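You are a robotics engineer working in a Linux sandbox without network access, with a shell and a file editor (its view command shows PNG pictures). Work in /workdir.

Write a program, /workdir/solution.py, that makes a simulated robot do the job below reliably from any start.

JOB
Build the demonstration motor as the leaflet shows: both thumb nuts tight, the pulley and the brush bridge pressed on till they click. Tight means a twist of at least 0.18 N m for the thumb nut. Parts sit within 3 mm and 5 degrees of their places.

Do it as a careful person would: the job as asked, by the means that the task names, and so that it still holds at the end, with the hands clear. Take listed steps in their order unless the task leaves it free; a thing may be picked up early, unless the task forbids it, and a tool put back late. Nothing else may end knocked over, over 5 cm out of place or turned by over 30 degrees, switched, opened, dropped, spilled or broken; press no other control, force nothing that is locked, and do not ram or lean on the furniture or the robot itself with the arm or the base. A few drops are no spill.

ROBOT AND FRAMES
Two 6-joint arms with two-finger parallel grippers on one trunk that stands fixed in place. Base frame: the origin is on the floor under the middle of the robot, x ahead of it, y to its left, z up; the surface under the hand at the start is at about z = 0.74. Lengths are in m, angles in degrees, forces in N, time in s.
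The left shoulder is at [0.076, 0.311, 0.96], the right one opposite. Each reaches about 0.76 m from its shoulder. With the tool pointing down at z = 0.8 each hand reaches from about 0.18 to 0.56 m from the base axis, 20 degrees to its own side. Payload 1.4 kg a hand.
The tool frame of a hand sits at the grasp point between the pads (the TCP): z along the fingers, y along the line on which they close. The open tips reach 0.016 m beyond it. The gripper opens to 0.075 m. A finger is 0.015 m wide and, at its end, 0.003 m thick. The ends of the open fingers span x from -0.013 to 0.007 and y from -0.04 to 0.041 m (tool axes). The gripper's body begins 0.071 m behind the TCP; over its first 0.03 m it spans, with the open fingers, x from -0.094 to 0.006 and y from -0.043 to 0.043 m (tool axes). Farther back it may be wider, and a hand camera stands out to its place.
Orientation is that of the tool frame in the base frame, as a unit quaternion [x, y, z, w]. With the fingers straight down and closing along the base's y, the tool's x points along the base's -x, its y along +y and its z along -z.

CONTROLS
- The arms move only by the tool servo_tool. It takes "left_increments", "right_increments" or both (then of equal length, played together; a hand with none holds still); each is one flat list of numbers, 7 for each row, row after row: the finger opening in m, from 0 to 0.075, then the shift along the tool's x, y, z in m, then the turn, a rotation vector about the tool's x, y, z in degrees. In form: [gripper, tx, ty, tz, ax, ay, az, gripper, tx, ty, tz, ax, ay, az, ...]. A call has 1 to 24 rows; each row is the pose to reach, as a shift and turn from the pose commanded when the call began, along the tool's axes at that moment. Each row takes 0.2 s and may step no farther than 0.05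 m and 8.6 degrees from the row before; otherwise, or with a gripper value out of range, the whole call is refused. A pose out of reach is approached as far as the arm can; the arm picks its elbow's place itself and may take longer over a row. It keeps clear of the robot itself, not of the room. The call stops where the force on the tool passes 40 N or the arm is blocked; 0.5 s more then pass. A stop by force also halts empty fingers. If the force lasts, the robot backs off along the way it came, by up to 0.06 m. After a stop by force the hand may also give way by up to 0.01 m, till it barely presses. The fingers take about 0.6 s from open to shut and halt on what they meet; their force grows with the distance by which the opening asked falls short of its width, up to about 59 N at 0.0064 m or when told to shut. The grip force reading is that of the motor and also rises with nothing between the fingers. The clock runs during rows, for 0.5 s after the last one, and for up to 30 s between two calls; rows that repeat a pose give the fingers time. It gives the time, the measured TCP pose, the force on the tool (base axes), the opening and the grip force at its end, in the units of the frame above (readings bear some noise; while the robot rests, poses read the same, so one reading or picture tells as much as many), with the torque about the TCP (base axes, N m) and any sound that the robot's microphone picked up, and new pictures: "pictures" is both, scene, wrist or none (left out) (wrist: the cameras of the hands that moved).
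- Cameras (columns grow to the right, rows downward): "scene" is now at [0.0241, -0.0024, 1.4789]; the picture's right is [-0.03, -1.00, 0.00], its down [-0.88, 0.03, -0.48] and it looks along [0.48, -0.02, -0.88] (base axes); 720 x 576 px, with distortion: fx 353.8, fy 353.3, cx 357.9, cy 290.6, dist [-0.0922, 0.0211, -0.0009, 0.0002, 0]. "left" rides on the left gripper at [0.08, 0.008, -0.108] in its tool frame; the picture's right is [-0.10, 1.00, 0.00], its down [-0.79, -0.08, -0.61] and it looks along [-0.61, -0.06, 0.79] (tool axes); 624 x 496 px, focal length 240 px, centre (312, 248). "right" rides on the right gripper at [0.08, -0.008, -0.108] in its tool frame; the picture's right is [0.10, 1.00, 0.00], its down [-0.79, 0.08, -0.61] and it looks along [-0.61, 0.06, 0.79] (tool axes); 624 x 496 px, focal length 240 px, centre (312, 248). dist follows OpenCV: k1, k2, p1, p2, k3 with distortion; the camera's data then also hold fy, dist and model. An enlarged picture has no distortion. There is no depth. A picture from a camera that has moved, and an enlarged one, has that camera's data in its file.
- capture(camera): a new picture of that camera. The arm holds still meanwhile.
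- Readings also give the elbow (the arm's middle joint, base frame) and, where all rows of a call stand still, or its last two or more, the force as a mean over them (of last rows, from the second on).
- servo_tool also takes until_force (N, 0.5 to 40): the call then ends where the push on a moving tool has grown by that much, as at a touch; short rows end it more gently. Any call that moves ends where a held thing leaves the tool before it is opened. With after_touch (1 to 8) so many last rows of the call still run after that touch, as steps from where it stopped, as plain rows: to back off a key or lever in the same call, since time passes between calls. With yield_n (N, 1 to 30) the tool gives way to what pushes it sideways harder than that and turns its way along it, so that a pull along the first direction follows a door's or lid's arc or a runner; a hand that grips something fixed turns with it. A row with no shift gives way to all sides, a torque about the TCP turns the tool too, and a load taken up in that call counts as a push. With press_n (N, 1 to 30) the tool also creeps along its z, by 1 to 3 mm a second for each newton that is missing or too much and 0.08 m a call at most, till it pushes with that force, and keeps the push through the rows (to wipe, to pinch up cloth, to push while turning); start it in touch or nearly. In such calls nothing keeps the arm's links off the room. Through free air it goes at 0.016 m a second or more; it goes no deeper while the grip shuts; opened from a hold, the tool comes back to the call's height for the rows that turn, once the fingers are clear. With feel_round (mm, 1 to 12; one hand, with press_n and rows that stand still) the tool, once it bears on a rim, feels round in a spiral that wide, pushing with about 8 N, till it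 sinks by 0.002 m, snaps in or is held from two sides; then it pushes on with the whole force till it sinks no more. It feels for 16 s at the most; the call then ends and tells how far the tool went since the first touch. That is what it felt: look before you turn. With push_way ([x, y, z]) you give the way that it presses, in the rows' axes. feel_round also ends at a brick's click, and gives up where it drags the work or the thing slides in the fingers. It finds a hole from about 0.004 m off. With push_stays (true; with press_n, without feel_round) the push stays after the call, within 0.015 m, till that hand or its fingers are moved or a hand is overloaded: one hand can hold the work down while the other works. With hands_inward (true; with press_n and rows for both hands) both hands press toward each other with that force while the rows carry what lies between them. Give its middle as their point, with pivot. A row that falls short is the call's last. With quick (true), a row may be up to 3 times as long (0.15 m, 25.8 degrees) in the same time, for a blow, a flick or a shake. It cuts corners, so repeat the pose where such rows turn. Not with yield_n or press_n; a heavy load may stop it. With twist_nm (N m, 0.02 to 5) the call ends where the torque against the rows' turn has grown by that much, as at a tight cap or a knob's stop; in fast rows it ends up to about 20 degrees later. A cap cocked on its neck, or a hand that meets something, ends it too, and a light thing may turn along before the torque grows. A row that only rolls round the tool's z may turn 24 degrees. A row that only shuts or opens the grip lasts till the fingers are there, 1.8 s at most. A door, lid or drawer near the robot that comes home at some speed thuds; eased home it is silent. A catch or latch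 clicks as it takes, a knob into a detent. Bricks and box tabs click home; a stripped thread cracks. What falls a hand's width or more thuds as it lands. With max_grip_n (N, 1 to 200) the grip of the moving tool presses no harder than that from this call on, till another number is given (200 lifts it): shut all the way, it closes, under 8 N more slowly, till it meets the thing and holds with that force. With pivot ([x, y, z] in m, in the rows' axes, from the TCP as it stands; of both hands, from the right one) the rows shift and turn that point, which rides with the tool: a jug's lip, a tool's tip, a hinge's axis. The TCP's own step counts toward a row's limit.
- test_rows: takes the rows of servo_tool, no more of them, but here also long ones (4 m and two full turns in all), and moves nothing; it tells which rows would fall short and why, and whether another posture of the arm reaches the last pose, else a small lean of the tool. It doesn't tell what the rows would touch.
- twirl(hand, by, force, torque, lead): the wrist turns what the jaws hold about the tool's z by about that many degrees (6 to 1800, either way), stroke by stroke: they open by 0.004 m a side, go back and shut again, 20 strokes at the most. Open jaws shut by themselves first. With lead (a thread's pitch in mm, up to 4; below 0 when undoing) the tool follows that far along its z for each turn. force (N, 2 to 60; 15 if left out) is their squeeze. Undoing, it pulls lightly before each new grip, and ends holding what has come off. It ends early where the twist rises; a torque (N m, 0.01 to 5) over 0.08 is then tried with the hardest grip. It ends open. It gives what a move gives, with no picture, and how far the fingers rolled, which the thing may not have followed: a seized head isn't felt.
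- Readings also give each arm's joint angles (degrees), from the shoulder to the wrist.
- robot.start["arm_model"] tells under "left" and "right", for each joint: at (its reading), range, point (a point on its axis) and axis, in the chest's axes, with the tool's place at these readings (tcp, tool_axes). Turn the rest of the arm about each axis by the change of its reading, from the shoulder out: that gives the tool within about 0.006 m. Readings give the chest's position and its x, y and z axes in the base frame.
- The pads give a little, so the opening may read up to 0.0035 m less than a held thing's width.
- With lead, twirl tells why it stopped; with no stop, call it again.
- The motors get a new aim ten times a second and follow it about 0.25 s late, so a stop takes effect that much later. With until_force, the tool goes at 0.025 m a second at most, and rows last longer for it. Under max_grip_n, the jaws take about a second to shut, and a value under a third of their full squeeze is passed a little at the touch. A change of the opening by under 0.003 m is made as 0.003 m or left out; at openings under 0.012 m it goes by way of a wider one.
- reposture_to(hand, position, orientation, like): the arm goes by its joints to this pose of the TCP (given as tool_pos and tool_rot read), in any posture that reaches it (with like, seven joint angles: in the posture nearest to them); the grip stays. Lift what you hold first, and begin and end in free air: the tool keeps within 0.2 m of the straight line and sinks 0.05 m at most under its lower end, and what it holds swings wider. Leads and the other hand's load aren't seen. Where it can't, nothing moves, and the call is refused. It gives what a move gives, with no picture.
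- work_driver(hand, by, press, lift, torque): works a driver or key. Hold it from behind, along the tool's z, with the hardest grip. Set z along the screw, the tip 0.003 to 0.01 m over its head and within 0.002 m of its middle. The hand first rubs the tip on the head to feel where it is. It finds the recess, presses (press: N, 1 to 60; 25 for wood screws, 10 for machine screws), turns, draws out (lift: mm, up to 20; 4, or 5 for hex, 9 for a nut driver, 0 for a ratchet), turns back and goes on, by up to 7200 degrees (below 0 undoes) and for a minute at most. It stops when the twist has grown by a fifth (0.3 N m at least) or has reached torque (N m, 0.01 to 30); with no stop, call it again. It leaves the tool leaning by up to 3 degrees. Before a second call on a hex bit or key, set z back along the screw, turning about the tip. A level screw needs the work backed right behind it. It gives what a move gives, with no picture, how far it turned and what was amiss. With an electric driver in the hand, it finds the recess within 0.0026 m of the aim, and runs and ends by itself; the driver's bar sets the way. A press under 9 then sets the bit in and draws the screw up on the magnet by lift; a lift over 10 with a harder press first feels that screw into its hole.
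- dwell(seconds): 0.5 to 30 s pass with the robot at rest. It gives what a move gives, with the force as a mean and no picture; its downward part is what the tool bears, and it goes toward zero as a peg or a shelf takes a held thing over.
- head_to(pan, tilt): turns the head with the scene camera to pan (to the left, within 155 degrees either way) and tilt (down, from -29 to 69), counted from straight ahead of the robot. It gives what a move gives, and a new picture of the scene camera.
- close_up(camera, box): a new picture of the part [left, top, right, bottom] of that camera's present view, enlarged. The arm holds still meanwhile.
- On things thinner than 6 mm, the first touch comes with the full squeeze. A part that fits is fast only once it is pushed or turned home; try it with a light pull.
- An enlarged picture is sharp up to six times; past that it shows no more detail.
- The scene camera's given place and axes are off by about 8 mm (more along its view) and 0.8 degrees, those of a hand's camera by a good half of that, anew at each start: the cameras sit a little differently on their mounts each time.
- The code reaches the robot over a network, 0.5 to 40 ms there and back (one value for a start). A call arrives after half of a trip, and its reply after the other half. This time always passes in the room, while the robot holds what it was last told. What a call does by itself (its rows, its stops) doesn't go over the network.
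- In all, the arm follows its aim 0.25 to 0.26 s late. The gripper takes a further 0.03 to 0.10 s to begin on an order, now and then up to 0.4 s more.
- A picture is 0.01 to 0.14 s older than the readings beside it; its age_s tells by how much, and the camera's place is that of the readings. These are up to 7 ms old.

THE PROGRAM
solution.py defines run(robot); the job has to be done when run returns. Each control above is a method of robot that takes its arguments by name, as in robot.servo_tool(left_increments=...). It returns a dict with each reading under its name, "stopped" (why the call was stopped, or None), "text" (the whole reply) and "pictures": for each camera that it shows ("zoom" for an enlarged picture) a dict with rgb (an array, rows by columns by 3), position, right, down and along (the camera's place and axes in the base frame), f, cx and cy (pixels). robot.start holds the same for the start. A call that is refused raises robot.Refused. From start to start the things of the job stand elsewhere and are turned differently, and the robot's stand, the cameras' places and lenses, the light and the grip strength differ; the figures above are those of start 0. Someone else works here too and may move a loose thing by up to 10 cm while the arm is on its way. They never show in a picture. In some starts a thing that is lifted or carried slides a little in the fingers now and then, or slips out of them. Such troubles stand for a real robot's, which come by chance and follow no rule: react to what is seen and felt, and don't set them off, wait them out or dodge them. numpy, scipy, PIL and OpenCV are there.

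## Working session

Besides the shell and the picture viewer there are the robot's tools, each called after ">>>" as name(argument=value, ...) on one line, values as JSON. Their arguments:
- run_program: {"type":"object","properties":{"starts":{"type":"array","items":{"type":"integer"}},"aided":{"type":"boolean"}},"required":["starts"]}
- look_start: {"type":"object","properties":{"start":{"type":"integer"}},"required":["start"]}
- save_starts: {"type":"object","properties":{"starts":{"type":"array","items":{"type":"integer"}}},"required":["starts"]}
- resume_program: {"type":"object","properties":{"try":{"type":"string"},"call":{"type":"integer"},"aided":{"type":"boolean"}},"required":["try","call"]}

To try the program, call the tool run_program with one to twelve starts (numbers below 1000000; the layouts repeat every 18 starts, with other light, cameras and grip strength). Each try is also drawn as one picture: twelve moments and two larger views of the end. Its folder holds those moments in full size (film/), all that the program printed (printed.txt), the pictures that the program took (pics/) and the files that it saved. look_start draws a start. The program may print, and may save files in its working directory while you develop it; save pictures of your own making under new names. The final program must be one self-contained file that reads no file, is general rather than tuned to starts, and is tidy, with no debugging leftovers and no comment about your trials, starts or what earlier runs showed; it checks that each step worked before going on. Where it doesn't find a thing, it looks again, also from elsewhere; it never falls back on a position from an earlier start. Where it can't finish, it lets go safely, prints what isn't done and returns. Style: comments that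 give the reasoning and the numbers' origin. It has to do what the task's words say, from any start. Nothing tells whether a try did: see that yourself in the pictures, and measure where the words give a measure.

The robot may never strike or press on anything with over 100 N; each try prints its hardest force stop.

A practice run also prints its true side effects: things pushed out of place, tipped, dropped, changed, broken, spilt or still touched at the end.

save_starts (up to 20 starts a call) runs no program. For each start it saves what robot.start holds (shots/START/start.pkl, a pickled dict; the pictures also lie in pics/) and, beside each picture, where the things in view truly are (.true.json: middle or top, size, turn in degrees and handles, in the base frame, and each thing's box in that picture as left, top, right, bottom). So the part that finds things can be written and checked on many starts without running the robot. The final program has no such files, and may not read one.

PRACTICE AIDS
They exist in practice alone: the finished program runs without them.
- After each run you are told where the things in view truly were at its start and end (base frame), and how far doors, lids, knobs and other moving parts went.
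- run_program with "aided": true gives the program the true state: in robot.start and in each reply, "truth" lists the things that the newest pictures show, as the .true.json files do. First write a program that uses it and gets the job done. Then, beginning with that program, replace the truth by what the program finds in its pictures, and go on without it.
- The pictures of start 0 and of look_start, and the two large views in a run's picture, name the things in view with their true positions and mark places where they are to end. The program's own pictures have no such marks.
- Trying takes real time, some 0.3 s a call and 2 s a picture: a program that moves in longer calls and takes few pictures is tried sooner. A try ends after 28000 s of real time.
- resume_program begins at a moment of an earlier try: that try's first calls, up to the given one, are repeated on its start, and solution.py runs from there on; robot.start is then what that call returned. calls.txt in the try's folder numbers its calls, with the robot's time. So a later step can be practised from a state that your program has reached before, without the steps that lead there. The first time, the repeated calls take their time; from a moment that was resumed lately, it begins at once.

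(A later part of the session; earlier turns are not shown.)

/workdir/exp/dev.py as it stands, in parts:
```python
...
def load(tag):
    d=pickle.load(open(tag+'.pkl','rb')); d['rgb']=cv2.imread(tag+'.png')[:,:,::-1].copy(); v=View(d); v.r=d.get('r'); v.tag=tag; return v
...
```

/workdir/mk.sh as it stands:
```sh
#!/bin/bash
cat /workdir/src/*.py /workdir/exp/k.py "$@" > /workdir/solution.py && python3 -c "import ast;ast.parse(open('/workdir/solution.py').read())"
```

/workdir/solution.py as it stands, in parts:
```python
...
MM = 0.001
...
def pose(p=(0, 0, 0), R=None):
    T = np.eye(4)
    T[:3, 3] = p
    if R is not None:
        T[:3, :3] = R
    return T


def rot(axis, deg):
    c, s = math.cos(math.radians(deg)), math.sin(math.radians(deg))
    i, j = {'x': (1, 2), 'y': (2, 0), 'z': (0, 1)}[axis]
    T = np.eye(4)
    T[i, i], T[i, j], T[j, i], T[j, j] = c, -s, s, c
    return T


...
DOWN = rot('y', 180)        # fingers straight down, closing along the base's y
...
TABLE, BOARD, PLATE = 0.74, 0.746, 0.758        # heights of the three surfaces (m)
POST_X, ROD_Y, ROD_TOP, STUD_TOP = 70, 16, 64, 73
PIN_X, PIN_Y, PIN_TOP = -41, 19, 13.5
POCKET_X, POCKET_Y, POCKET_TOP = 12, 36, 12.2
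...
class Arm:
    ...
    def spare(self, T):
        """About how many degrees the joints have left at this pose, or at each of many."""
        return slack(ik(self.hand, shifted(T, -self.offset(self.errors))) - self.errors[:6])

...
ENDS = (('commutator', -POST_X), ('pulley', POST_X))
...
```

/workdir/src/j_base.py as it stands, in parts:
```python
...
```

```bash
            rests = self.rests(part, [P for a, count in zip(arms, counts) if count for P in self.spots(a, part, count)])
            sites = [[Site(self, a, part, T) for T in [part.T] + [T for T, _ in rests]] + ([self.seat_site(a, part, seat)] if seat else [])
                     for a in arms]
            ends = [np.inf] * (len(rests) + 1) + [0] if seat else [np.inf] + [2.5 * rank for _, rank in rests]
            best = cheapest_chain(sites, ends, best[0] - 0.3 if best else 20) or best
            if best and best[0] < (3.3 if not rests else 9):
                break
        return best

    # ---- doing

    def sight(self, arm, part):
        """Fits a part on the table in the hand camera's picture; returns its pose or None."""
        kind, world = part.kind, self.world
        view = arm.look(part.middle, kind.radius + 0.025, arm.white)
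        world.extra = [(arm.shape(camera=False), arm.T)]
        found = world.refine(part, part.T, view)
        if found.support < GOOD_FIT or not lies_flat(kind, found.T):
            found = max(found, world.near(part, view, part.middle, 0.015), key=lambda f: f.support)
        world.extra = []
        note('sight', view, [(kind.shape, found.T)], kind.name, '%.2f' % found.support, six(found.T @ inv(aligned(kind, part.T, found.T)))[3:], ((apply(found.T, kind.middle) - part.middle) / MM).round(1))
        return found.T if found.support > FAIR_FIT else None

    def pick(self, arm, part, grip):
        """Grips a part and lifts it. Returns False if a close look calls for a new plan."""
        kind, hold, world = part.kind, grip.hold, self.world
        self.park(*(other for other in self.arms if other is not arm))
        if abs(arm.opening - grip.opening) > 0.002:
            arm.grip(grip.opening)
        self.travel(arm, shifted(grip.T, 0.05 * way_out(grip.T)))
        T = self.sight(arm, part)
        if T is None:
            part.T = None
            raise Trouble('the %s is not where it was' % kind.name)
        like = grip.T @ inv(hold.G)
        moved, part.T = apart(kind, T, like), T
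        options = squared(kind, T) @ turns(kind) if kind.round and abs(T[2, 2]) < 0.9 else [aligned(kind, T, like)]
        G = min((S @ hold.G for S in options), key=lambda S: gap(S, grip.T)[1])
        upended = kind in (RED, BLUE) and T[:3, 2] @ like[:3, 2] < 0
        if upended or gap(G, grip.T)[1] > 12 or moved > 0.015 or not arm.reaches(G, 0) or \
                moved > 0.003 and not Site(self, arm, part, T, holds=[hold]).rate(hold, G):
            log('REPLAN', kind.name, round(moved / MM, 1), round(gap(G, grip.T)[1], 1), upended)
            return False
        tips = apply(G, arm.shape().corners)
        lifted = shifted(G, UP * max(0.0, (world.ground(tips, plate=False) + 0.0015 - tips[:, 2]).max()))
        arm.approach(lifted, way_out(G), 0.028, 0.018, 0.009, 0)
        if gap(arm.T, lifted)[0] > 0.005:
            raise Trouble('the fingers met something beside the %s' % kind.name)
        width = arm.grip(0.0)
        log('pick', arm.hand, kind.name, 'lean', hold.lean, 'w %.1f/%.1f' % (width / MM, hold.width / MM), six(inv(G) @ arm.T))
        if abs(width - hold.width) > 0.004:
            part.T = None
            raise Trouble('the fingers missed the %s' % kind.name)
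        # Closing centres the part and squares it to the pads.
        closed = inv(arm.T) @ G
        middle = apply(closed, PADS)
        arm.grasp = pose(middle * (1, 0, 1), level(closed[:3, 1], (0, 1, 0))) @ pose(-middle) @ closed @ inv(hold.G)
        arm.load, arm.hold, arm.bias, part.held = part, hold, BIAS, True
        arm.move(shifted(arm.T, self.way_off(part)))
        log('lift', arm.force, (arm.q - arm.command + arm.strained).round(2))
        self.inspect(arm)
        return True

    def way_off(self, part):
        """The shift that lifts a part, or takes it off the rods, the pins or the shaft that it hangs on."""
        base = self.world.base.T
        for seat in SEATS:
            off = apply(inv(base), part.middle) - apply(seat.T, seat.kind.middle)
            along = off @ seat.out
            if seat.kind is part.kind and np.linalg.norm(off - along * seat.out) < 0.006 and -0.005 < along < seat.entry + 0.003:
                return base[:3, :3] @ seat.out * (seat.clear - along)
        return 0.05 * UP

    def inspect(self, arm):
        """Measures how the load lies in the fingers, since it may have slid."""
        kind = arm.load.kind
        if arm.width < arm.hold.width - 0.006:
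            raise Trouble('the %s slipped out of the fingers' % kind.name)
        picture = arm.look(apply(arm.T @ arm.grasp, kind.middle), kind.radius + 0.012).picture
        view, hand, found = View(picture, arm.mount, arm.white), [(arm.shape(camera=False), np.eye(4))], Fit(None, -1)
        for slid, pivoted in [(0, 0)] + list(itertools.product((0, 0.005, 0.01), (0, 10, -10, 22, -22))):
            guess = pose(PADS - slid * arm.T[2, :3] * (1, 0, 1)) @ rot('y', pivoted) @ pose(-PADS) @ arm.grasp
            wide = found.T is not None
            found = max(found, fit(kind.shape, guess, [view], hand, 0.005 if wide else 0.003, (guess, (0.003, 0.0005, 0.003, 1.5, 6, 1.5))),
                        key=lambda f: f.support)
            if found.support > 0.74:
                break
        note('held', view, [(kind.shape, found.T)] + hand, kind.name, '%.2f' % found.support, six(pose(apply(found.T, kind.middle) - apply(arm.grasp, kind.middle), (found.T @ inv(arm.grasp))[:3, :3])))
        if found.support < 0.5:
            raise Trouble('the %s doesn\'t lie in the fingers as it should' % kind.name)
        arm.grasp = found.T

    def release(self, arm, opening):
        """Opens the fingers on a part that rests, and draws them off it."""
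        part = arm.load
        arm.follow([arm.q], bear=0)
        part.T, part.held, arm.load, arm.bias = arm.T @ arm.grasp, False, None, BIAS
        arm.grip(opening)
        self.rise(arm)

    def rise(self, arm, height=0.045):
        for shift in (height * way_out(arm.T), 0.5 * height * way_out(arm.T), -height * arm.T[:3, 2]):
            if arm.reaches(shifted(arm.T, shift), -2):
                return arm.move(shifted(arm.T, shift))

    def set_down(self, arm, grip):
        part, T = arm.load, grip.T @ inv(grip.hold.G)
        self.travel(arm, shifted(T, 0.03 * UP) @ inv(arm.grasp))
        self.inspect(arm)
        G = T @ inv(arm.grasp)
        arm.approach(G, UP, 0.016, 0.006)
        for _ in range(5):                              # down till the table holds it back
            height = (arm.T - G)[2, 3]
            arm.move(shifted(G, (height - 0.005) * UP), bear=0.7)
            if height - (arm.T - G)[2, 3] < 0.0025:
                break
        log('down', six(inv(T) @ arm.T @ arm.grasp))
        self.release(arm, grip.opening)
        part.T = T

    def shift(self, move):
        """Carries a part from one rest to another."""
        here, take, _, leave = move
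        if self.pick(here.arm, here.part, take):
            self.set_down(here.arm, leave)

    def put_aside(self, part):
        for _ in range(4):
            before, plan = part.middle, self.plan(part)
            if plan is None:
                raise Trouble('the %s is in the way and can\'t be gripped' % part.kind.name)
            log('ASIDE', part.kind.name, '%.1f' % plan[0], len(plan[1]))
            self.shift(plan[1][0])
            if np.linalg.norm(part.middle - before) > 0.02:
                return

    def put_back(self, arm):
        """Sets the load down in any way that it can rest, as it now lies in the fingers."""
        part = arm.load
        part.T, held = arm.T @ arm.grasp, [Hold(inv(arm.grasp), arm.hold.width, 0, 0)]
        grips = [Site(self, arm, part, T, 0.03 * UP, holds=held).grip(0) for T, _ in self.rests(part, self.spots(arm, part, 3))]
        grips = [grip for grip in grips if grip]
        if not grips:
            raise Trouble('there is no place to set the %s down' % part.kind.name)
        self.set_down(arm, min(grips, key=lambda grip: grip.cost))
E
cat > src/j_base.py <<'E'


# ---------------------------------------------------------------- bringing the base within reach

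def working_poses():
    """For each step, the hand that does it and tool poses (in the base's frame) of which it needs one."""
    def tool(x, y, z, yaws, tilt=0, rolls=(0,)):
        return [pose(np.array([x, y, z]) * MM) @ rot('x', roll) @ rot('z', yaw) @ DOWN @ rot('y', tilt) for yaw in yaws for roll in rolls]
    steps = [('left', tool(x, 0, 135, (0, 180))) for _, x in ENDS]
    steps += [('left', tool(x, ROD_Y, 100, (yaw, yaw + 180))) for _, x in ENDS for yaw in (0, 60, 120)]
    steps += [('right', tool(POCKET_X, y, 145, (90, 270))) for y in (-POCKET_Y, POCKET_Y)]
    steps += [('right', tool(POCKET_X, 0, 110, (0, 180))), ('right', tool(PIN_X, 0, 170, (0, 180)))]
    steps += [('right', tool(125, 0, 58, (0,), 0, (-20, 0, 20)) + tool(125, 0, 58, (180,), -50, (-20, 0, 20)))]
    return [(hand, np.array(poses)) for hand, poses in steps]


class Mover(Handler):
    """The base often stands beyond where a hand can work on it from above, so it is drawn nearer."""

    def ease(self, B):
        """How handy each of these poses of the base is: the degrees left at the tightest step."""
        arms = {arm.hand: arm for arm in self.arms}
        return np.min([arms[hand].spare(B[:, None] @ poses).max(1) for hand, poses in working_poses()], axis=0)

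    def base_goal(self):
        """The handiest pose to which the base can slide straight, and the parts that lie in that way."""
        world, now = self.world, self.world.base.T
        goals = np.array([now] + [pose((x, y, PLATE)) @ rot('z', yaw_of(now) + a) for x in np.arange(0.28, 0.45, 0.015)
                                  for y in np.arange(-0.12, 0.12, 0.015) for a in range(-40, 41, 10)])
        ease = self.ease(goals)
        merit = np.minimum(ease, 24) - np.array([30 * d + 0.1 * a for d, a in (gap(now, B) for B in goals)])
        merit[0] += 4                                   # a small gain isn't worth a move
        rim = np.array([(x, y, -15) for x in np.linspace(-125, 125, 26) for y in (-65, 65)]
                       + [(x, y, -15) for x in (-125, 125) for y in np.linspace(-65, 65, 14)]) * MM
        fixed = world.boards + [b for b in (world.leaflet,) if b]
        loose = [part for part in world.parts if part.T is not None and not part.seat]

        def margin(B):
            P = apply(B, rim)
            return min([0.01] + [-depth_in(shape, apply(inv(T), P)).max() for shape, T in fixed])

        def in_the_way(part, way):
            P = np.vstack([apply(inv(B) @ part.T, part.kind.shape.corners) for B in way])
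            return (np.abs(P[:, :2]) - BASE.high[:2]).max(1).min() < 0.012
        best, least = (merit[0], [now], [part for part in loose if in_the_way(part, [now])]), min(0.008, margin(now) - 0.001)
        for i in np.argsort(-merit):
            if merit[i] <= best[0]:
                break
            way = [blend(now, goals[i], t) for t in np.linspace(0, 1, 9)]
            if world.on_table(apply(goals[i], rim), -0.01).all() and all(margin(B) >= least for B in way[::-1]):
                blockers = [part for part in loose if in_the_way(part, way)]
                best = max(best, (merit[i] - 2.5 * len(set(blockers) - set(best[2])), way, blockers), key=lambda b: b[0])
        log('GOAL', six(now).round(), six(best[1][-1]).round(), 'ease %.0f -> %.0f' % (ease[0], self.ease(best[1][-1][None])[0]), [p.kind.name for p in best[2]])
        return best[1:]

    def base_grip(self, goal):
        """A hand and its pose in the base's frame, with a fingertip down in each pocket."""
        now, options = self.world.base.T, []
        for arm, yaw, tilt in itertools.product(self.arms, (0, 180), range(-35, 31, 5)):
            G = pose((POCKET_X * MM, 0, 0.0035 + 0.006 * abs(math.sin(math.radians(tilt))))) @ rot('z', yaw) @ DOWN @ rot('y', tilt) @ pose((0, 0, -0.016))
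            spare = min(arm.spare(shifted(now @ G, 0.07 * UP)), *(arm.spare(blend(now, goal, t) @ G) for t in (0, 0.5, 1)))
            if spare > 2:
                room = min(self.room(arm, shifted(B @ G, 0.012 * UP), 0.066, [self.world.base] * (B is goal), far=0.004) for B in (now, goal))
                options.append((min(spare, 20) - 0.4 * abs(tilt + 5) + 5000 * room, room, arm, G))
        options = [option for option in options if option[1] > 0.0005]
        if not options:
            raise Trouble('no hand can grip the base')
        return max(options, key=lambda option: option[0])[2:]

    def drag(self, goal):
        """Slides the base by its pockets' walls. It takes about 9 N, or 5 N with half its weight
        lifted, which so soft an arm gives only by aiming far ahead."""
        world, start = self.world, self.world.base.T
        arm, G = self.base_grip(goal)
        self.park(*(other for other in self.arms if other is not arm))
        arm.grip(0.066)
        self.travel(arm, shifted(start @ G, 0.07 * UP))
        seen = self.base_seen(arm, start[:3, 3])
        arm.approach(seen @ G, UP, 0.035, 0.024, 0.015, 0.007, 0)
        if gap(arm.T, seen @ G)[0] > 0.005 or abs(arm.grip(0.0) - 0.0505) > 0.004:
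            raise Trouble('the fingers missed the base\'s pockets')
        pads, across = apply(inv(start) @ arm.T, PADS), start[:3, 1] @ arm.T[:3, 1]
        G, force, span = inv(start) @ arm.T, 5.0, 0.09          # span: the lever of the friction under it

        def base():
            y = arm.T[:3, 1] * across
            turned = rot('z', math.degrees(math.atan2(-y[0], y[1])))
            return shifted(turned, (apply(arm.T, PADS) - apply(turned, pads)) * (1, 1, 0) + PLATE * UP)

        def twist(A, B):
            return np.r_[(B - A)[:2, 3], span * math.radians(wrap(yaw_of(B) - yaw_of(A)))]
        whole = twist(start, goal)
        for _ in range(30):
            now = base()
            left = np.linalg.norm(twist(now, goal))
            log('drag', (twist(now, goal) / MM).round(), force, six(inv(now @ G) @ arm.T).round(1), arm.force)
            if left < 0.007:
                break
            aim = blend(start, goal, min(1.0, (twist(start, now) @ whole / np.linalg.norm(whole) + 0.025) / np.linalg.norm(whole)))
            step = twist(now, aim)
            way = unit(step)
            arm.move(aim @ G, 0.04, push=np.r_[force * way[:2], 6, 0, 0, force * span * way[2]])
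            share = twist(now, base()) @ way / np.linalg.norm(step)
            force = round(min(11.0, max(1.0, force + np.clip(2 * (0.7 - share), -1.5, 1.0))), 1)
        arm.follow([arm.q] * 2)
        world.move_base(base())
        arm.grip(0.066)
        self.rise(arm, 0.07)
        self.park(arm)
        self.locate_base()

    def fetch_base(self):
        for _ in range(5):
            self.reserved, blockers = self.base_goal()
            if blockers:
                self.put_aside(blockers[0])
            elif len(self.reserved) > 1:
                self.drag(self.reserved[-1])
            else:
                break
        self.reserved = []

    def base_seen(self, arm, P):
        """The base's pose as this arm's camera tells it, from a picture round a point."""
        world, view = self.world, arm.look(P, 0.12)
        others = world.bodies([world.base]) + [(arm.shape(camera=False), arm.T)]
        others += [(arm.load.kind.shape, arm.T @ arm.grasp)] if arm.load else []
        found = Fit(None, -1)
        for reach in (0.004, 0.008, 0.016):
            if found.support < 0.72:
                prior = world.base.T, (reach, reach, 0.002, 0.6, 0.6, 500 * reach)
                found = max(found, fit(BASE.shape, world.base.T, [view], others, reach, prior), key=lambda f: f.support)
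        note('base', view, [(BASE.shape, found.T)] + others, '%.2f' % found.support, found.count, six(inv(world.base.T) @ found.T))
        if found.support < 0.55:
            raise Trouble('the base is not where it was')
        if gap(found.T, world.base.T)[0] > 0.003 or gap(found.T, world.base.T)[1] > 1.5:
            world.move_base(found.T)
        return found.T
E
cat > src/k_build.py <<'E'


# ---------------------------------------------------------------- building the motor

class Insertion:
    """Brings the part in a hand along its line into its seat. Each look measures the part and the
    base with the same camera, so the arm's own errors drop out."""

    def __init__(self, cell, arm, seat, grip):
        self.cell, self.arm, self.seat = cell, arm, seat
        base = cell.world.base.T
        self.place = inv(base) @ grip.T @ inv(grip.hold.G)      # the seat, turned as suits this grip
        self.aim(base)

    def aim(self, base):
        self.G, self.out = base @ self.place @ inv(self.arm.grasp), base[:3, :3] @ self.seat.out
        self.nose = apply(inv(self.G) @ base, self.seat.T[:3, 3])       # what enters first, in the tool's frame

    def look(self):
        self.cell.inspect(self.arm)
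        self.aim(self.cell.base_seen(self.arm, apply(self.cell.world.base.T, self.seat.T[:3, 3])))

    def left(self):
        return (apply(self.arm.T, self.nose) - apply(self.G, self.nose)) @ self.out

    def at(self, left):
        return shifted(self.G, left * self.out)

    def state(self):
        return np.r_[(apply(self.arm.T, self.nose) - apply(self.G, self.nose)) @ self.cell.world.base.T[:3, :3] / MM, np.degrees(rotvec(self.arm.T @ inv(self.G))) @ self.cell.world.base.T[:3, :3]].round(1)

    def line_up(self):
        """From clear of everything to 3 mm before the first touch."""
        arm, entry = self.arm, self.seat.entry
        self.look()
        if not (arm.reaches(self.G, -1) and arm.reaches(self.at(self.left()), -1)):
            raise Trouble('the %s lies badly in the fingers' % self.seat.kind.name)
        arm.move(self.at(self.left() - 0.004), learn=True)
        if self.left() > entry + 0.04:                  # magnets and bridge pass close by the armature
            self.trim(0.001)
        arm.approach(self.G, self.out, *np.arange(self.left() - 0.008, entry + 0.02, -0.016), entry + 0.014, entry + 0.009)
        self.look()
        arm.approach(self.G, self.out, entry + 0.005)
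        self.trim(0.0007)
        log('lined', self.state())

    def trim(self, within):
        for _ in range(3):
            beside, change = self.arm.steer(self.G, self.nose, self.out)
            if beside < within and np.abs(change).max() < 0.6:
                break
            self.arm.follow([self.arm.q + 0.8 * change])

    def feed(self, depth, tries=12):
        """Goes on till no more than depth (m) is left, pushing with about 4 N at most. Where the
        part sticks, the hand leans it toward its line and wiggles it. Returns whether it got there."""
        arm, stuck = self.arm, 0
        for _ in range(45):
            before = self.left()
            if before < depth:
                return True
            if stuck:
                if stuck == 3:
                    self.look()
                beside, change = arm.steer(self.G, self.nose, self.out, 0.002)
                if stuck > tries or beside > 0.006:
                    break
                arm.wiggle(change, self.nose, self.out, min(0.3 + 0.1 * stuck, 1.0), min(0.08 + 0.02 * stuck, 0.2))
                stuck = 0 if before - self.left() > 0.0012 else stuck + 1
            else:
                step = min(0.012 if before < self.seat.entry - 0.014 else 0.005, before + 0.003)
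                arm.move(self.at(before - step), 0.03)
                stuck = int(before - self.left() < 0.45 * step)
            log('  feed', stuck, self.state(), arm.force)
        return self.left() < depth

    def back_off(self):
        for pull in (0, 0, 2, 4, 6):
            if self.left() < self.seat.clear - 0.006:
                self.arm.move(self.at(self.seat.clear), 0.04, push=pull * self.out)
        self.arm.follow([self.arm.q])


class Builder(Mover):
    def mount(self, seat):
        """Takes a part to its seat, by way of other grips if need be, and fastens it there."""
        world = self.world
        for _ in range(9):
            parts = [part for part in world.parts if part.kind is seat.kind and not part.seat]
            if all(part.T is None for part in parts):
                self.sweep(parts[0])
            parts = [part for part in parts if part.T is not None]
            t = time.process_time()
            plans = [plan for plan in (self.plan(part, seat, False) for part in parts) if plan and plan[0] < 3.3]
            for part in sorted(parts, key=lambda part: -part.T[2, 2]):
                plans = plans or [plan for plan in [self.plan(part, seat)] if plan]
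            part = min(plans, key=lambda plan: plan[0])[1][0][0].part if plans else parts[0]
            neighbour = self.in_the_way(part, 0.002 if plans else 0.05, leaning=bool(plans))
            if neighbour:
                self.put_aside(neighbour)
                continue
            if not plans:
                self.fetch_base()
                raise Trouble('no grip brings the %s to its place' % seat.kind.name)
            cost, moves = min(plans, key=lambda plan: plan[0])
            log('PLAN', seat.name, '%.1f' % cost, [(a.arm.hand[0], g.hold.lean, round(g.hold.width / MM), round(g.cost, 1), round(h.cost, 1)) for a, g, b, h in moves], 'cpu %.1f' % (time.process_time() - t))
            here, take, _, leave = moves[0]
            if len(moves) > 1:
                self.shift(moves[0])
            elif self.pick(here.arm, part, take):
                return self.insert(here.arm, seat, leave)
        raise Trouble('the %s can\'t be brought to its place' % seat.kind.name)

    def in_the_way(self, part, within, leaning):
        """The loose part nearest to this one, or only one that leans on it."""
        others = [(clearance(part.body, other.body, 0.06), other) for other in self.world.parts
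                  if other is not part and other.T is not None and not other.seat
                  and not (leaning and (lies_flat(other.kind, other.T, 10) or other.kind is ARMATURE or not lies_flat(part.kind, part.T, 10)))]
        room, other = min(others, key=lambda pair: pair[0], default=(1, None))
        return other if room < within else None

    def insert(self, arm, seat, grip):
        part, job = arm.load, Insertion(self, arm, seat, grip)
        self.travel(arm, job.at(seat.clear))
        for _ in range(5):
            job.line_up()
            if self.fasten(job, grip):
                part.seat = seat
                self.world.move_base(self.world.base.T)
                return self.confirm(arm, part)
            log('BACK OFF')
            job.back_off()
        raise Trouble('the %s won\'t go in' % seat.name)

    def fasten(self, job, grip):
        """Takes a part home from just before its seat and lets go of it; False if it is still held."""
        kind, arm = job.seat.kind, job.arm
        if kind is NUT:
            return self.screw_on(job, grip)
        if kind in (PULLEY, BRIDGE):
            if not self.press_home(job):
                return False
        elif not job.feed(0.0012):
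            return False
        else:
            arm.move(job.at(-0.003), bear=0)
            log('  home', job.state(), arm.force)
        self.release(arm, grip.opening)
        return True

    def press_home(self, job):
        arm = job.arm
        arm.clicked = False
        if not job.feed(job.seat.entry - 0.005):
            return False
        mark(self, 'press_' + job.seat.kind.name)
        job.feed(0.001, 3)
        for force in range(2, 35, 2):
            arm.move(job.at(job.left() - 0.002), push=-force * job.out)
            log('  press', force, job.state(), arm.force, arm.clicked)
            if arm.clicked or job.left() < -0.004:
                break
        arm.follow([arm.q] * 3)
        job.look()
        log('  pressed', job.state())
        return True

    def screw_on(self, job, grip):
        arm, part = job.arm, job.arm.load
        if not job.feed(job.seat.entry - 0.0008, 6):
            return False
        mark(self, 'nut_%d' % SEATS.index(job.seat))
        job.feed(job.seat.entry - 0.004, 2)
        for k in range(3):
            arm.take(self.robot.twirl(hand=arm.hand, by=(360, 1800, 1800)[k], lead=1.0, torque=0.3))
            arm.command, arm.strained, arm.opening = arm.q.copy(), np.zeros(6), arm.width
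            log('  twirl', job.state(), arm.q.round(), arm.width, arm.reply['stopped'])
            keep(arm.look(apply(job.G, job.nose), 0.04), 'twirl%d_%d' % (SEATS.index(job.seat), k))
            if arm.reply['stopped']:
                break
        arm.load, part.held = None, False
        arm.grip(grip.opening)
        self.rise(arm)
        return True

    def confirm(self, arm, part):
        """Measures with the hand's camera how a part sits on the base."""
        kind, seat, world = part.kind, part.seat, self.world
        base = self.base_seen(arm, part.middle)
        T, view = base @ seat.T, arm.look(part.middle, kind.radius + 0.015)
        others = world.bodies([part]) + [(arm.shape(camera=False), arm.T)]
        found = max((fit(kind.shape, shifted(T, base[:3, :3] @ seat.out * d), [view], others, 0.003) for d in (0, 0.004)), key=lambda f: f.support)
        note('seated', view, [(kind.shape, found.T)] + others, kind.name, '%.2f' % found.support, six(inv(base) @ found.T @ inv(seat.T) @ pose(seat.T[:3, 3])) - np.r_[seat.T[:3, 3] / MM, 0, 0, 0])

    # ---- the whole job

    def prepare(self):
        self.first_look()
        for arm in self.arms:
            self.calibrate(arm, 4)
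            self.park(arm)

    def let_go(self):
        """Sets down whatever is held, and draws the empty hands up."""
        for arm in self.arms:
            if arm.load and arm.width < arm.hold.width - 0.006:
                arm.load.T, arm.load.held, arm.load = None, False, None
            if arm.load:
                arm.load.T = arm.T @ arm.grasp
                arm.move(shifted(arm.T, self.way_off(arm.load)))
                self.put_back(arm)
            elif arm.T[2, 3] < 0.9:
                arm.follow([arm.q])
                if arm.opening == 0:
                    arm.grip(min(OPEN, arm.width + 0.012))
                self.rise(arm, 0.06)

    def persist(self, step, *args):
        """Does a step; after a trouble it frees the hands, looks afresh and tries again."""
        for attempt in range(7):
            try:
                if attempt:
                    self.let_go()
                    if step != self.prepare:
                        self.look_again()
                return step(*args)
            except (Trouble, self.robot.Refused) as trouble:
                last = trouble
                print('Trying again:', trouble)
                log('TROUBLE', trouble)
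        raise Trouble(last)

    def build(self):
        self.persist(self.prepare)
        mark(self, 'cal')
        self.persist(self.fetch_base)
        mark(self, 'base')
        for seat in SEATS:
            self.persist(self.mount, seat)
            mark(self, str(SEATS.index(seat)))
        self.park()
E
cat > exp/k.py <<'E'
import time, pickle, os, traceback
np.set_printoptions(precision=2, suppress=True, linewidth=200)
LOG=open('log.txt','w'); T0=time.time(); WALL=2400
def log(*a): print(*a,file=LOG,flush=True)
def six(T): return np.r_[T[:3,3]*1000,np.degrees(rotvec(T))].round(1)
def keep(v,tag,extra=None):
    cv2.imwrite(tag+'.png',v.rgb[:,:,::-1]); pickle.dump(dict(f=v.f,cx=v.c[0]+.5,cy=v.c[1]+.5,position=v.T[:3,3],right=v.T[:3,0],down=v.T[:3,1],along=v.T[:3,2],r=extra),open(tag+'.pkl','wb'))
def down(p,yaw=0,tilt=0): return pose(p)@rot('z',yaw)@DOWN@rot('y',tilt)
NOTE=[0]
def note(tag,view,things,*a):
    NOTE[0]+=1; name='n%03d_%s'%(NOTE[0],tag); log(name,*a); keep(view,name,dict(things=[T for _,T in things],white=view.white,name=a[0]))
    im=np.ascontiguousarray((255*(view.rgb[:,:,::-1]/255.)**0.7).astype(np.uint8))
    for sh,T in things[:1]:
        if T is not None:
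            for u in in_sight(sh,T,view,things[1:])[1]: cv2.circle(im,tuple(int(x) for x in u*16),14,(0,255,0),-1,cv2.LINE_AA,4)
    cv2.imwrite(name+'.jpg',im)
class Halt(BaseException): pass
class Counted:
    def __init__(s,robot): s.r=robot; s.start=robot.start; s.n=0; s.Refused=robot.Refused; s.t=0
    def __getattr__(s,k):
        def f(**a):
            if time.time()-T0>WALL or os.path.exists('/workdir/STOP'): raise Halt()
            s.n+=1; r=getattr(s.r,k)(**a); s.t=r.get('time_s',s.t)
            x=[l for l in r.get('text','').split('\n') if l.strip() and not l.startswith(('left_','right_','chest','head','time'))]
            if x and k not in('close_up','capture','head_to'): log('  SAYS',s.n,k,x)
            return r
        return f
def mark(c,tag):
    w=c.world; S=dict(levelled=c.levelled,white=c.white,scene=c.scene,table=w.table,boards=[(b.high,T) for b,T in w.boards],cradle=w.cradle and w.cradle[1],leaflet=w.leaflet and (w.leaflet[0].__dict__,w.leaflet[1]),base=w.base.T,
      parts=[(p.T,p.seat and SEATS.index(p.seat)) for p in w.parts],arms=[dict(errors=a.errors,opening=a.opening,bias=a.bias,command=a.command,strained=a.strained,white=a.white,grasp=a.grasp) for a in c.arms],
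      loads=[a.load and (w.parts.index(a.load),a.hold.__dict__) for a in c.arms],q=[a.q for a in c.arms])
    pickle.dump(S,open(f'cp_{tag}.pkl','wb')); log('CHECKPOINT',tag,'call',c.robot.n,'sim %.0f wall %.0f cpu %.0f'%(c.robot.t,time.time()-T0,time.process_time()))
def restore(c,path):
    S=pickle.load(open(path,'rb')); w=c.world; c.levelled,c.white,c.scene,w.table,w.base.T=S['levelled'],S['white'],S['scene'],S['table'],S['base']
    for h,T in S['boards']: b=Shape(10); b.box(-h[0]/MM,h[0]/MM,-h[1]/MM,h[1]/MM,0,6); w.boards.append((b.done(),T))
    if S['cradle'] is not None: w.cradle=CRADLE,S['cradle']
    if S['leaflet']: b=Shape(); b.__dict__=S['leaflet'][0]; w.leaflet=b,S['leaflet'][1]
    for p,(T,i) in zip(w.parts,S['parts']): p.T=T; p.seat=None if i is None else SEATS[i]
    for a,d in zip(c.arms,S['arms']): a.__dict__.update(d)
    for a,l in zip(c.arms,S.get('loads',())):
        if l: a.load=w.parts[l[0]]; a.load.held=True; a.hold=Hold(**l[1])
    return S
def guarded(f):
    try: f()
    except Halt: log('HALTED'); print('watchdog')
    except Trouble as e: log('GAVE UP',e); print('gave up',e)
    except Exception: log(traceback.format_exc()); print('CRASH')
E
cat > exp/full.py <<'E'
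def run(robot):
    c=Builder(Counted(robot)); guarded(c.build)
E
cat > exp/t1.py <<'E'
import os,sys; os.chdir('/tmp'); exec(open('/workdir/solution.py').read())
def log(*a): print(*a)
class Fake: Refused=Exception; start=pickle.load(open('/workdir/shots/0/start.pkl','rb'))
rng=np.random.default_rng(0)
for h in SIDE:
    for _ in range(200):
        q=rng.uniform([-60,-20,40,-60,40,-110],[60,60,120,80,140,110]); e=np.abs(ik(h,fk(h,q))-q).max()
        if e>1e-6 and slack(q)>0: print('ik',q,e)
for f in sys.argv[1:]:
    c=Builder(Fake); restore(c,'/workdir/runs/'+f); t=time.time(); way,bl=c.base_goal(); print('goal t',time.time()-t)
    if len(way)>1: arm,G=c.base_grip(way[-1]); print(arm.hand,six(G))
    c.world.move_base(way[-1])
    for seat in SEATS:
        part=[p for p in c.world.parts if p.kind is seat.kind and not p.seat][0]; t=time.time(); plan=c.plan(part,seat)
        print(seat.name,plan and ('%.1f'%plan[0],[(a.arm.hand[0],g.hold.lean,round(g.hold.width/MM),round(float(g.cost),1),round(float(h.cost),1)) for a,g,b,h in plan[1]]),'%.1fs'%(time.time()-t))
        part.seat=seat; c.world.move_base(c.world.base.T)
E
./mk.sh exp/full.py && timeout 300 python3 exp/t1.py 012_start0/cp_cal.pkl 012_start4/cp_cal.pkl; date
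```

```text
ik [ 54.02 -17.56  45.29 -56.11 106.59 -61.55] 180.0
GOAL [408. -39. 758.  -0.  -0.  25.] [340.   0. 758.   0.  -0.   5.] ease -90 -> 3 []
goal t 0.11018848419189453
right [ 10.6   0.   20.    0.  175.    0. ]
post at the commutator end ('1.0', [('l', 0, 52, 0.0, 0.0)]) 0.0s
post at the pulley end ('1.3', [('l', -15, 52, 0.1, 0.2)]) 0.0s
armature ('1.5', [('r', -105, 44, 0.3, 0.2)]) 0.1s
bar at the commutator end ('1.8', [('l', -15, 52, 0.1, 0.2)]) 0.0s
bar at the pulley end ('1.8', [('l', -15, 52, 0.1, 0.2)]) 0.0s
thumb nut at the commutator end ('1.0', [('l', 0, 26, 0.0, 0.0)]) 0.0s
thumb nut at the pulley end ('1.2', [('l', 0, 26, 0.0, 0.2)]) 0.0s
pulley ('5.3', [('r', -45, 34, 0.5, 0.5), ('r', -90, 34, 0.0, 1.6)]) 1.0s
red magnet ('1.3', [('r', -15, 50, 0.1, 0.3)]) 0.1s
blue magnet ('2.2', [('r', -15, 50, 0.1, 1.2)]) 0.2s
brush bridge ('5.4', [('r', -105, 52, 0.3, 0.1), ('r', -60, 52, 0.2, 0.8), ('r', -15, 52, 0.1, 0.2)]) 0.0s
GOAL [440.  -9. 758.   0.   0. 167.] [340.  15. 758.   0.  -0. 177.] ease -90 -> -3 []
goal t 0.12662720680236816
right [  13.4   -0.    20.  -179.8    0.     7.9]
post at the commutator end ('1.3', [('l', -15, 52, 0.0, 0.2)]) 0.0s
post at the pulley end ('1.0', [('l', 0, 52, 0.0, 0.0)]) 0.0s
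armature ('1.1', [('r', 90, 44, 0.1, 0.0)]) 0.0s
bar at the commutator end ('1.8', [('l', -15, 52, 0.0, 0.2)]) 0.0s
bar at the pulley end ('1.6', [('l', -15, 52, 0.3, 0.2)]) 0.0s
thumb nut at the commutator end ('1.1', [('l', 0, 26, 0.1, 0.2)]) 0.1s
thumb nut at the pulley end ('1.2', [('l', 0, 26, 0.3, 0.1)]) 0.1s
pulley ('2.3', [('r', -150, 34, 0.2, 0.8)]) 0.0s
red magnet ('1.3', [('r', -15, 50, 0.1, 0.2)]) 0.0s
blue magnet ('5.5', [('r', -105, 50, 0.1, 0.2), ('r', 60, 50, 0.2, 0.7), ('r', -30, 50, 0.2, 0.9)]) 0.3s
brush bridge ('4.6', [('r', -90, 52, 0.0, 0.0), ('r', -60, 52, 0.2, 0.8), ('r', -15, 52, 0.1, 0.2)]) 0.1s
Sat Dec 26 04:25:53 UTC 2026
```

```bash
cd /workdir && python3 - <<'E'
exec(open('exp/ed.py').read()) if False else None
open('exp/ed.py','w').write('''def sub(p,old,new):
    p='/workdir/src/'+p; s=open(p).read(); assert old in s,(p,old[:70]); open(p,'w').write(s.replace(old,new))
def between(p,a,b,new):
    p='/workdir/src/'+p; s=open(p).read(); i=s.index(a); j=s.index(b,i) if b else len(s); open(p,'w').write(s[:i]+new+s[j:])
''')
exec(open('exp/ed.py').read())
between('j_base.py','    def tool(x','    return [(hand, np','''    def tool(x, y, z, yaws, tilts=(-15, 0, 15), rolls=(0,)):
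        return [pose(np.array([x, y, z]) * MM) @ rot('x', roll) @ rot('z', yaw) @ DOWN @ rot('y', tilt)
                for yaw in yaws for tilt in tilts for roll in rolls]
    steps = [('left', tool(x, 0, 135, (0, 180))) for _, x in ENDS]
    steps += [('left', tool(x, ROD_Y, 85, (yaw, yaw + 180), (0,))) for _, x in ENDS for yaw in (0, 60, 120)]
    steps += [('right', tool(POCKET_X, y, 135, (90, 270))) for y in (-POCKET_Y, POCKET_Y)]
    steps += [('right', tool(POCKET_X, 0, 110, (0, 180))), ('right', tool(PIN_X, 0, 165, (0, 180)))]
    steps += [('right', tool(130, 0, 58, (0,), (0, 15), (-30, 0, 30)) + tool(130, 0, 58, (180,), (-50,), (-30, 0, 30)))]
''')
E
./mk.sh exp/full.py; cat > exp/t2.py <<'E'
import os,sys; os.chdir('/tmp'); exec(open('/workdir/solution.py').read())
class Fake: Refused=Exception; start=pickle.load(open('/workdir/shots/0/start.pkl','rb'))
c=Builder(Fake); arms={a.hand:a for a in c.arms}
for yaw in (0,180,90,-90,30,-30,-150):
  for x in (0.3,0.33,0.36,0.39):
    B=(pose((x,0,PLATE))@rot('z',yaw))[None]
    print(yaw,x,np.array([arms[h].spare(B[:,None]@P).max(1)[0] for h,P in working_poses()]).round().astype(int))
E
python3 exp/t2.py
```

```text
0 0.3 [37 32 39 39 37 26 30 25 39 35 40 30 51]
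0 0.33 [37 30 37 38 36 21 26 19 37 32 39 29 41]
0 0.36 [36 26 35 36 33 14 24 12 33 28 37 28 25]
0 0.39 [ 35  20  32  34  31 -24  18 -35  30  23  34  27 -90]
180 0.3 [32 37 22 26 19 37 36 34 37 41 41 27 31]
180 0.33 [30 37 16 22 13 35 35 32 34 39 40 25 39]
180 0.36 [ 26  36   0  20 -40  32  33  30  31  36  38  22  40]
180 0.39 [ 20  35 -21  13 -38  29  31  26  27  33  36  17  41]
90 0.3 [33 41 23 23 30 40 39 41 33 35 43 34 35]
90 0.33 [30 39 19 18 27 38 36 39 31 34 40 31 30]
90 0.36 [26 36 14 12 25 35 33 36 28 33 37 29 24]
90 0.39 [ 20  33   3 -41  21  32  30  33  23  31  33  25  14]
-90 0.3 [41 33 37 36 39 19 18 27 37 35 44 29 33]
-90 0.33 [39 30 35 33 36 14 12 24 37 33 42 26 38]
-90 0.36 [ 36  26  32  29  33   1 -41  21  36  31  39  22  40]
-90 0.39 [ 33  20  28  25  29 -15 -44  15  34  27  35  17  40]
30 0.3 [ 27  29  37  34  34  34  32  30  29  29  45  37 -90]
30 0.33 [ 25  27  36  32  32  31  29  26  27  26  43  36 -90]
30 0.36 [ 24  24  34  30  29  26  25  21  24  22  41  35 -90]
30 0.39 [ 24  20  31  27  26  21  20  14  19  22  38  33 -90]
-30 0.3 [45 34 39 42 40 19 25 21 44 38 33 20 61]
-30 0.33 [44 30 38 40 38 11 20 16 43 35 31 20 63]
-30 0.36 [ 44  26  35  38  36 -50  14   4  40  31  29  19  65]
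-30 0.39 [ 42  12  32  36  34 -53  11  -7  38  27  27  18  60]
-150 0.3 [29 27 30 28 25 35 29 30 32 32 47 31 31]
-150 0.33 [27 25 26 23 20 33 27 27 29 29 46 28 29]
-150 0.36 [24 24 20 18 13 30 24 23 26 27 44 24 28]
-150 0.39 [ 20  24  12   9 -57  26  20  19  22  23  41  19  29]
```

```bash
cd /workdir && sed -i 's/WALL=2400/WALL=1700/' exp/k.py && ./mk.sh exp/full.py && timeout 200 python3 exp/t1.py 012_start0/cp_cal.pkl | head -4
```

```text
ik [ 54.02 -17.56  45.29 -56.11 106.59 -61.55] 180.0
GOAL [408. -39. 758.  -0.  -0.  25.] [340.  45. 758.   0.  -0.  -5.] ease -90 -> 20 []
goal t 0.11320161819458008
right [ 10.6   0.   20.    0.  175.    0. ]
```

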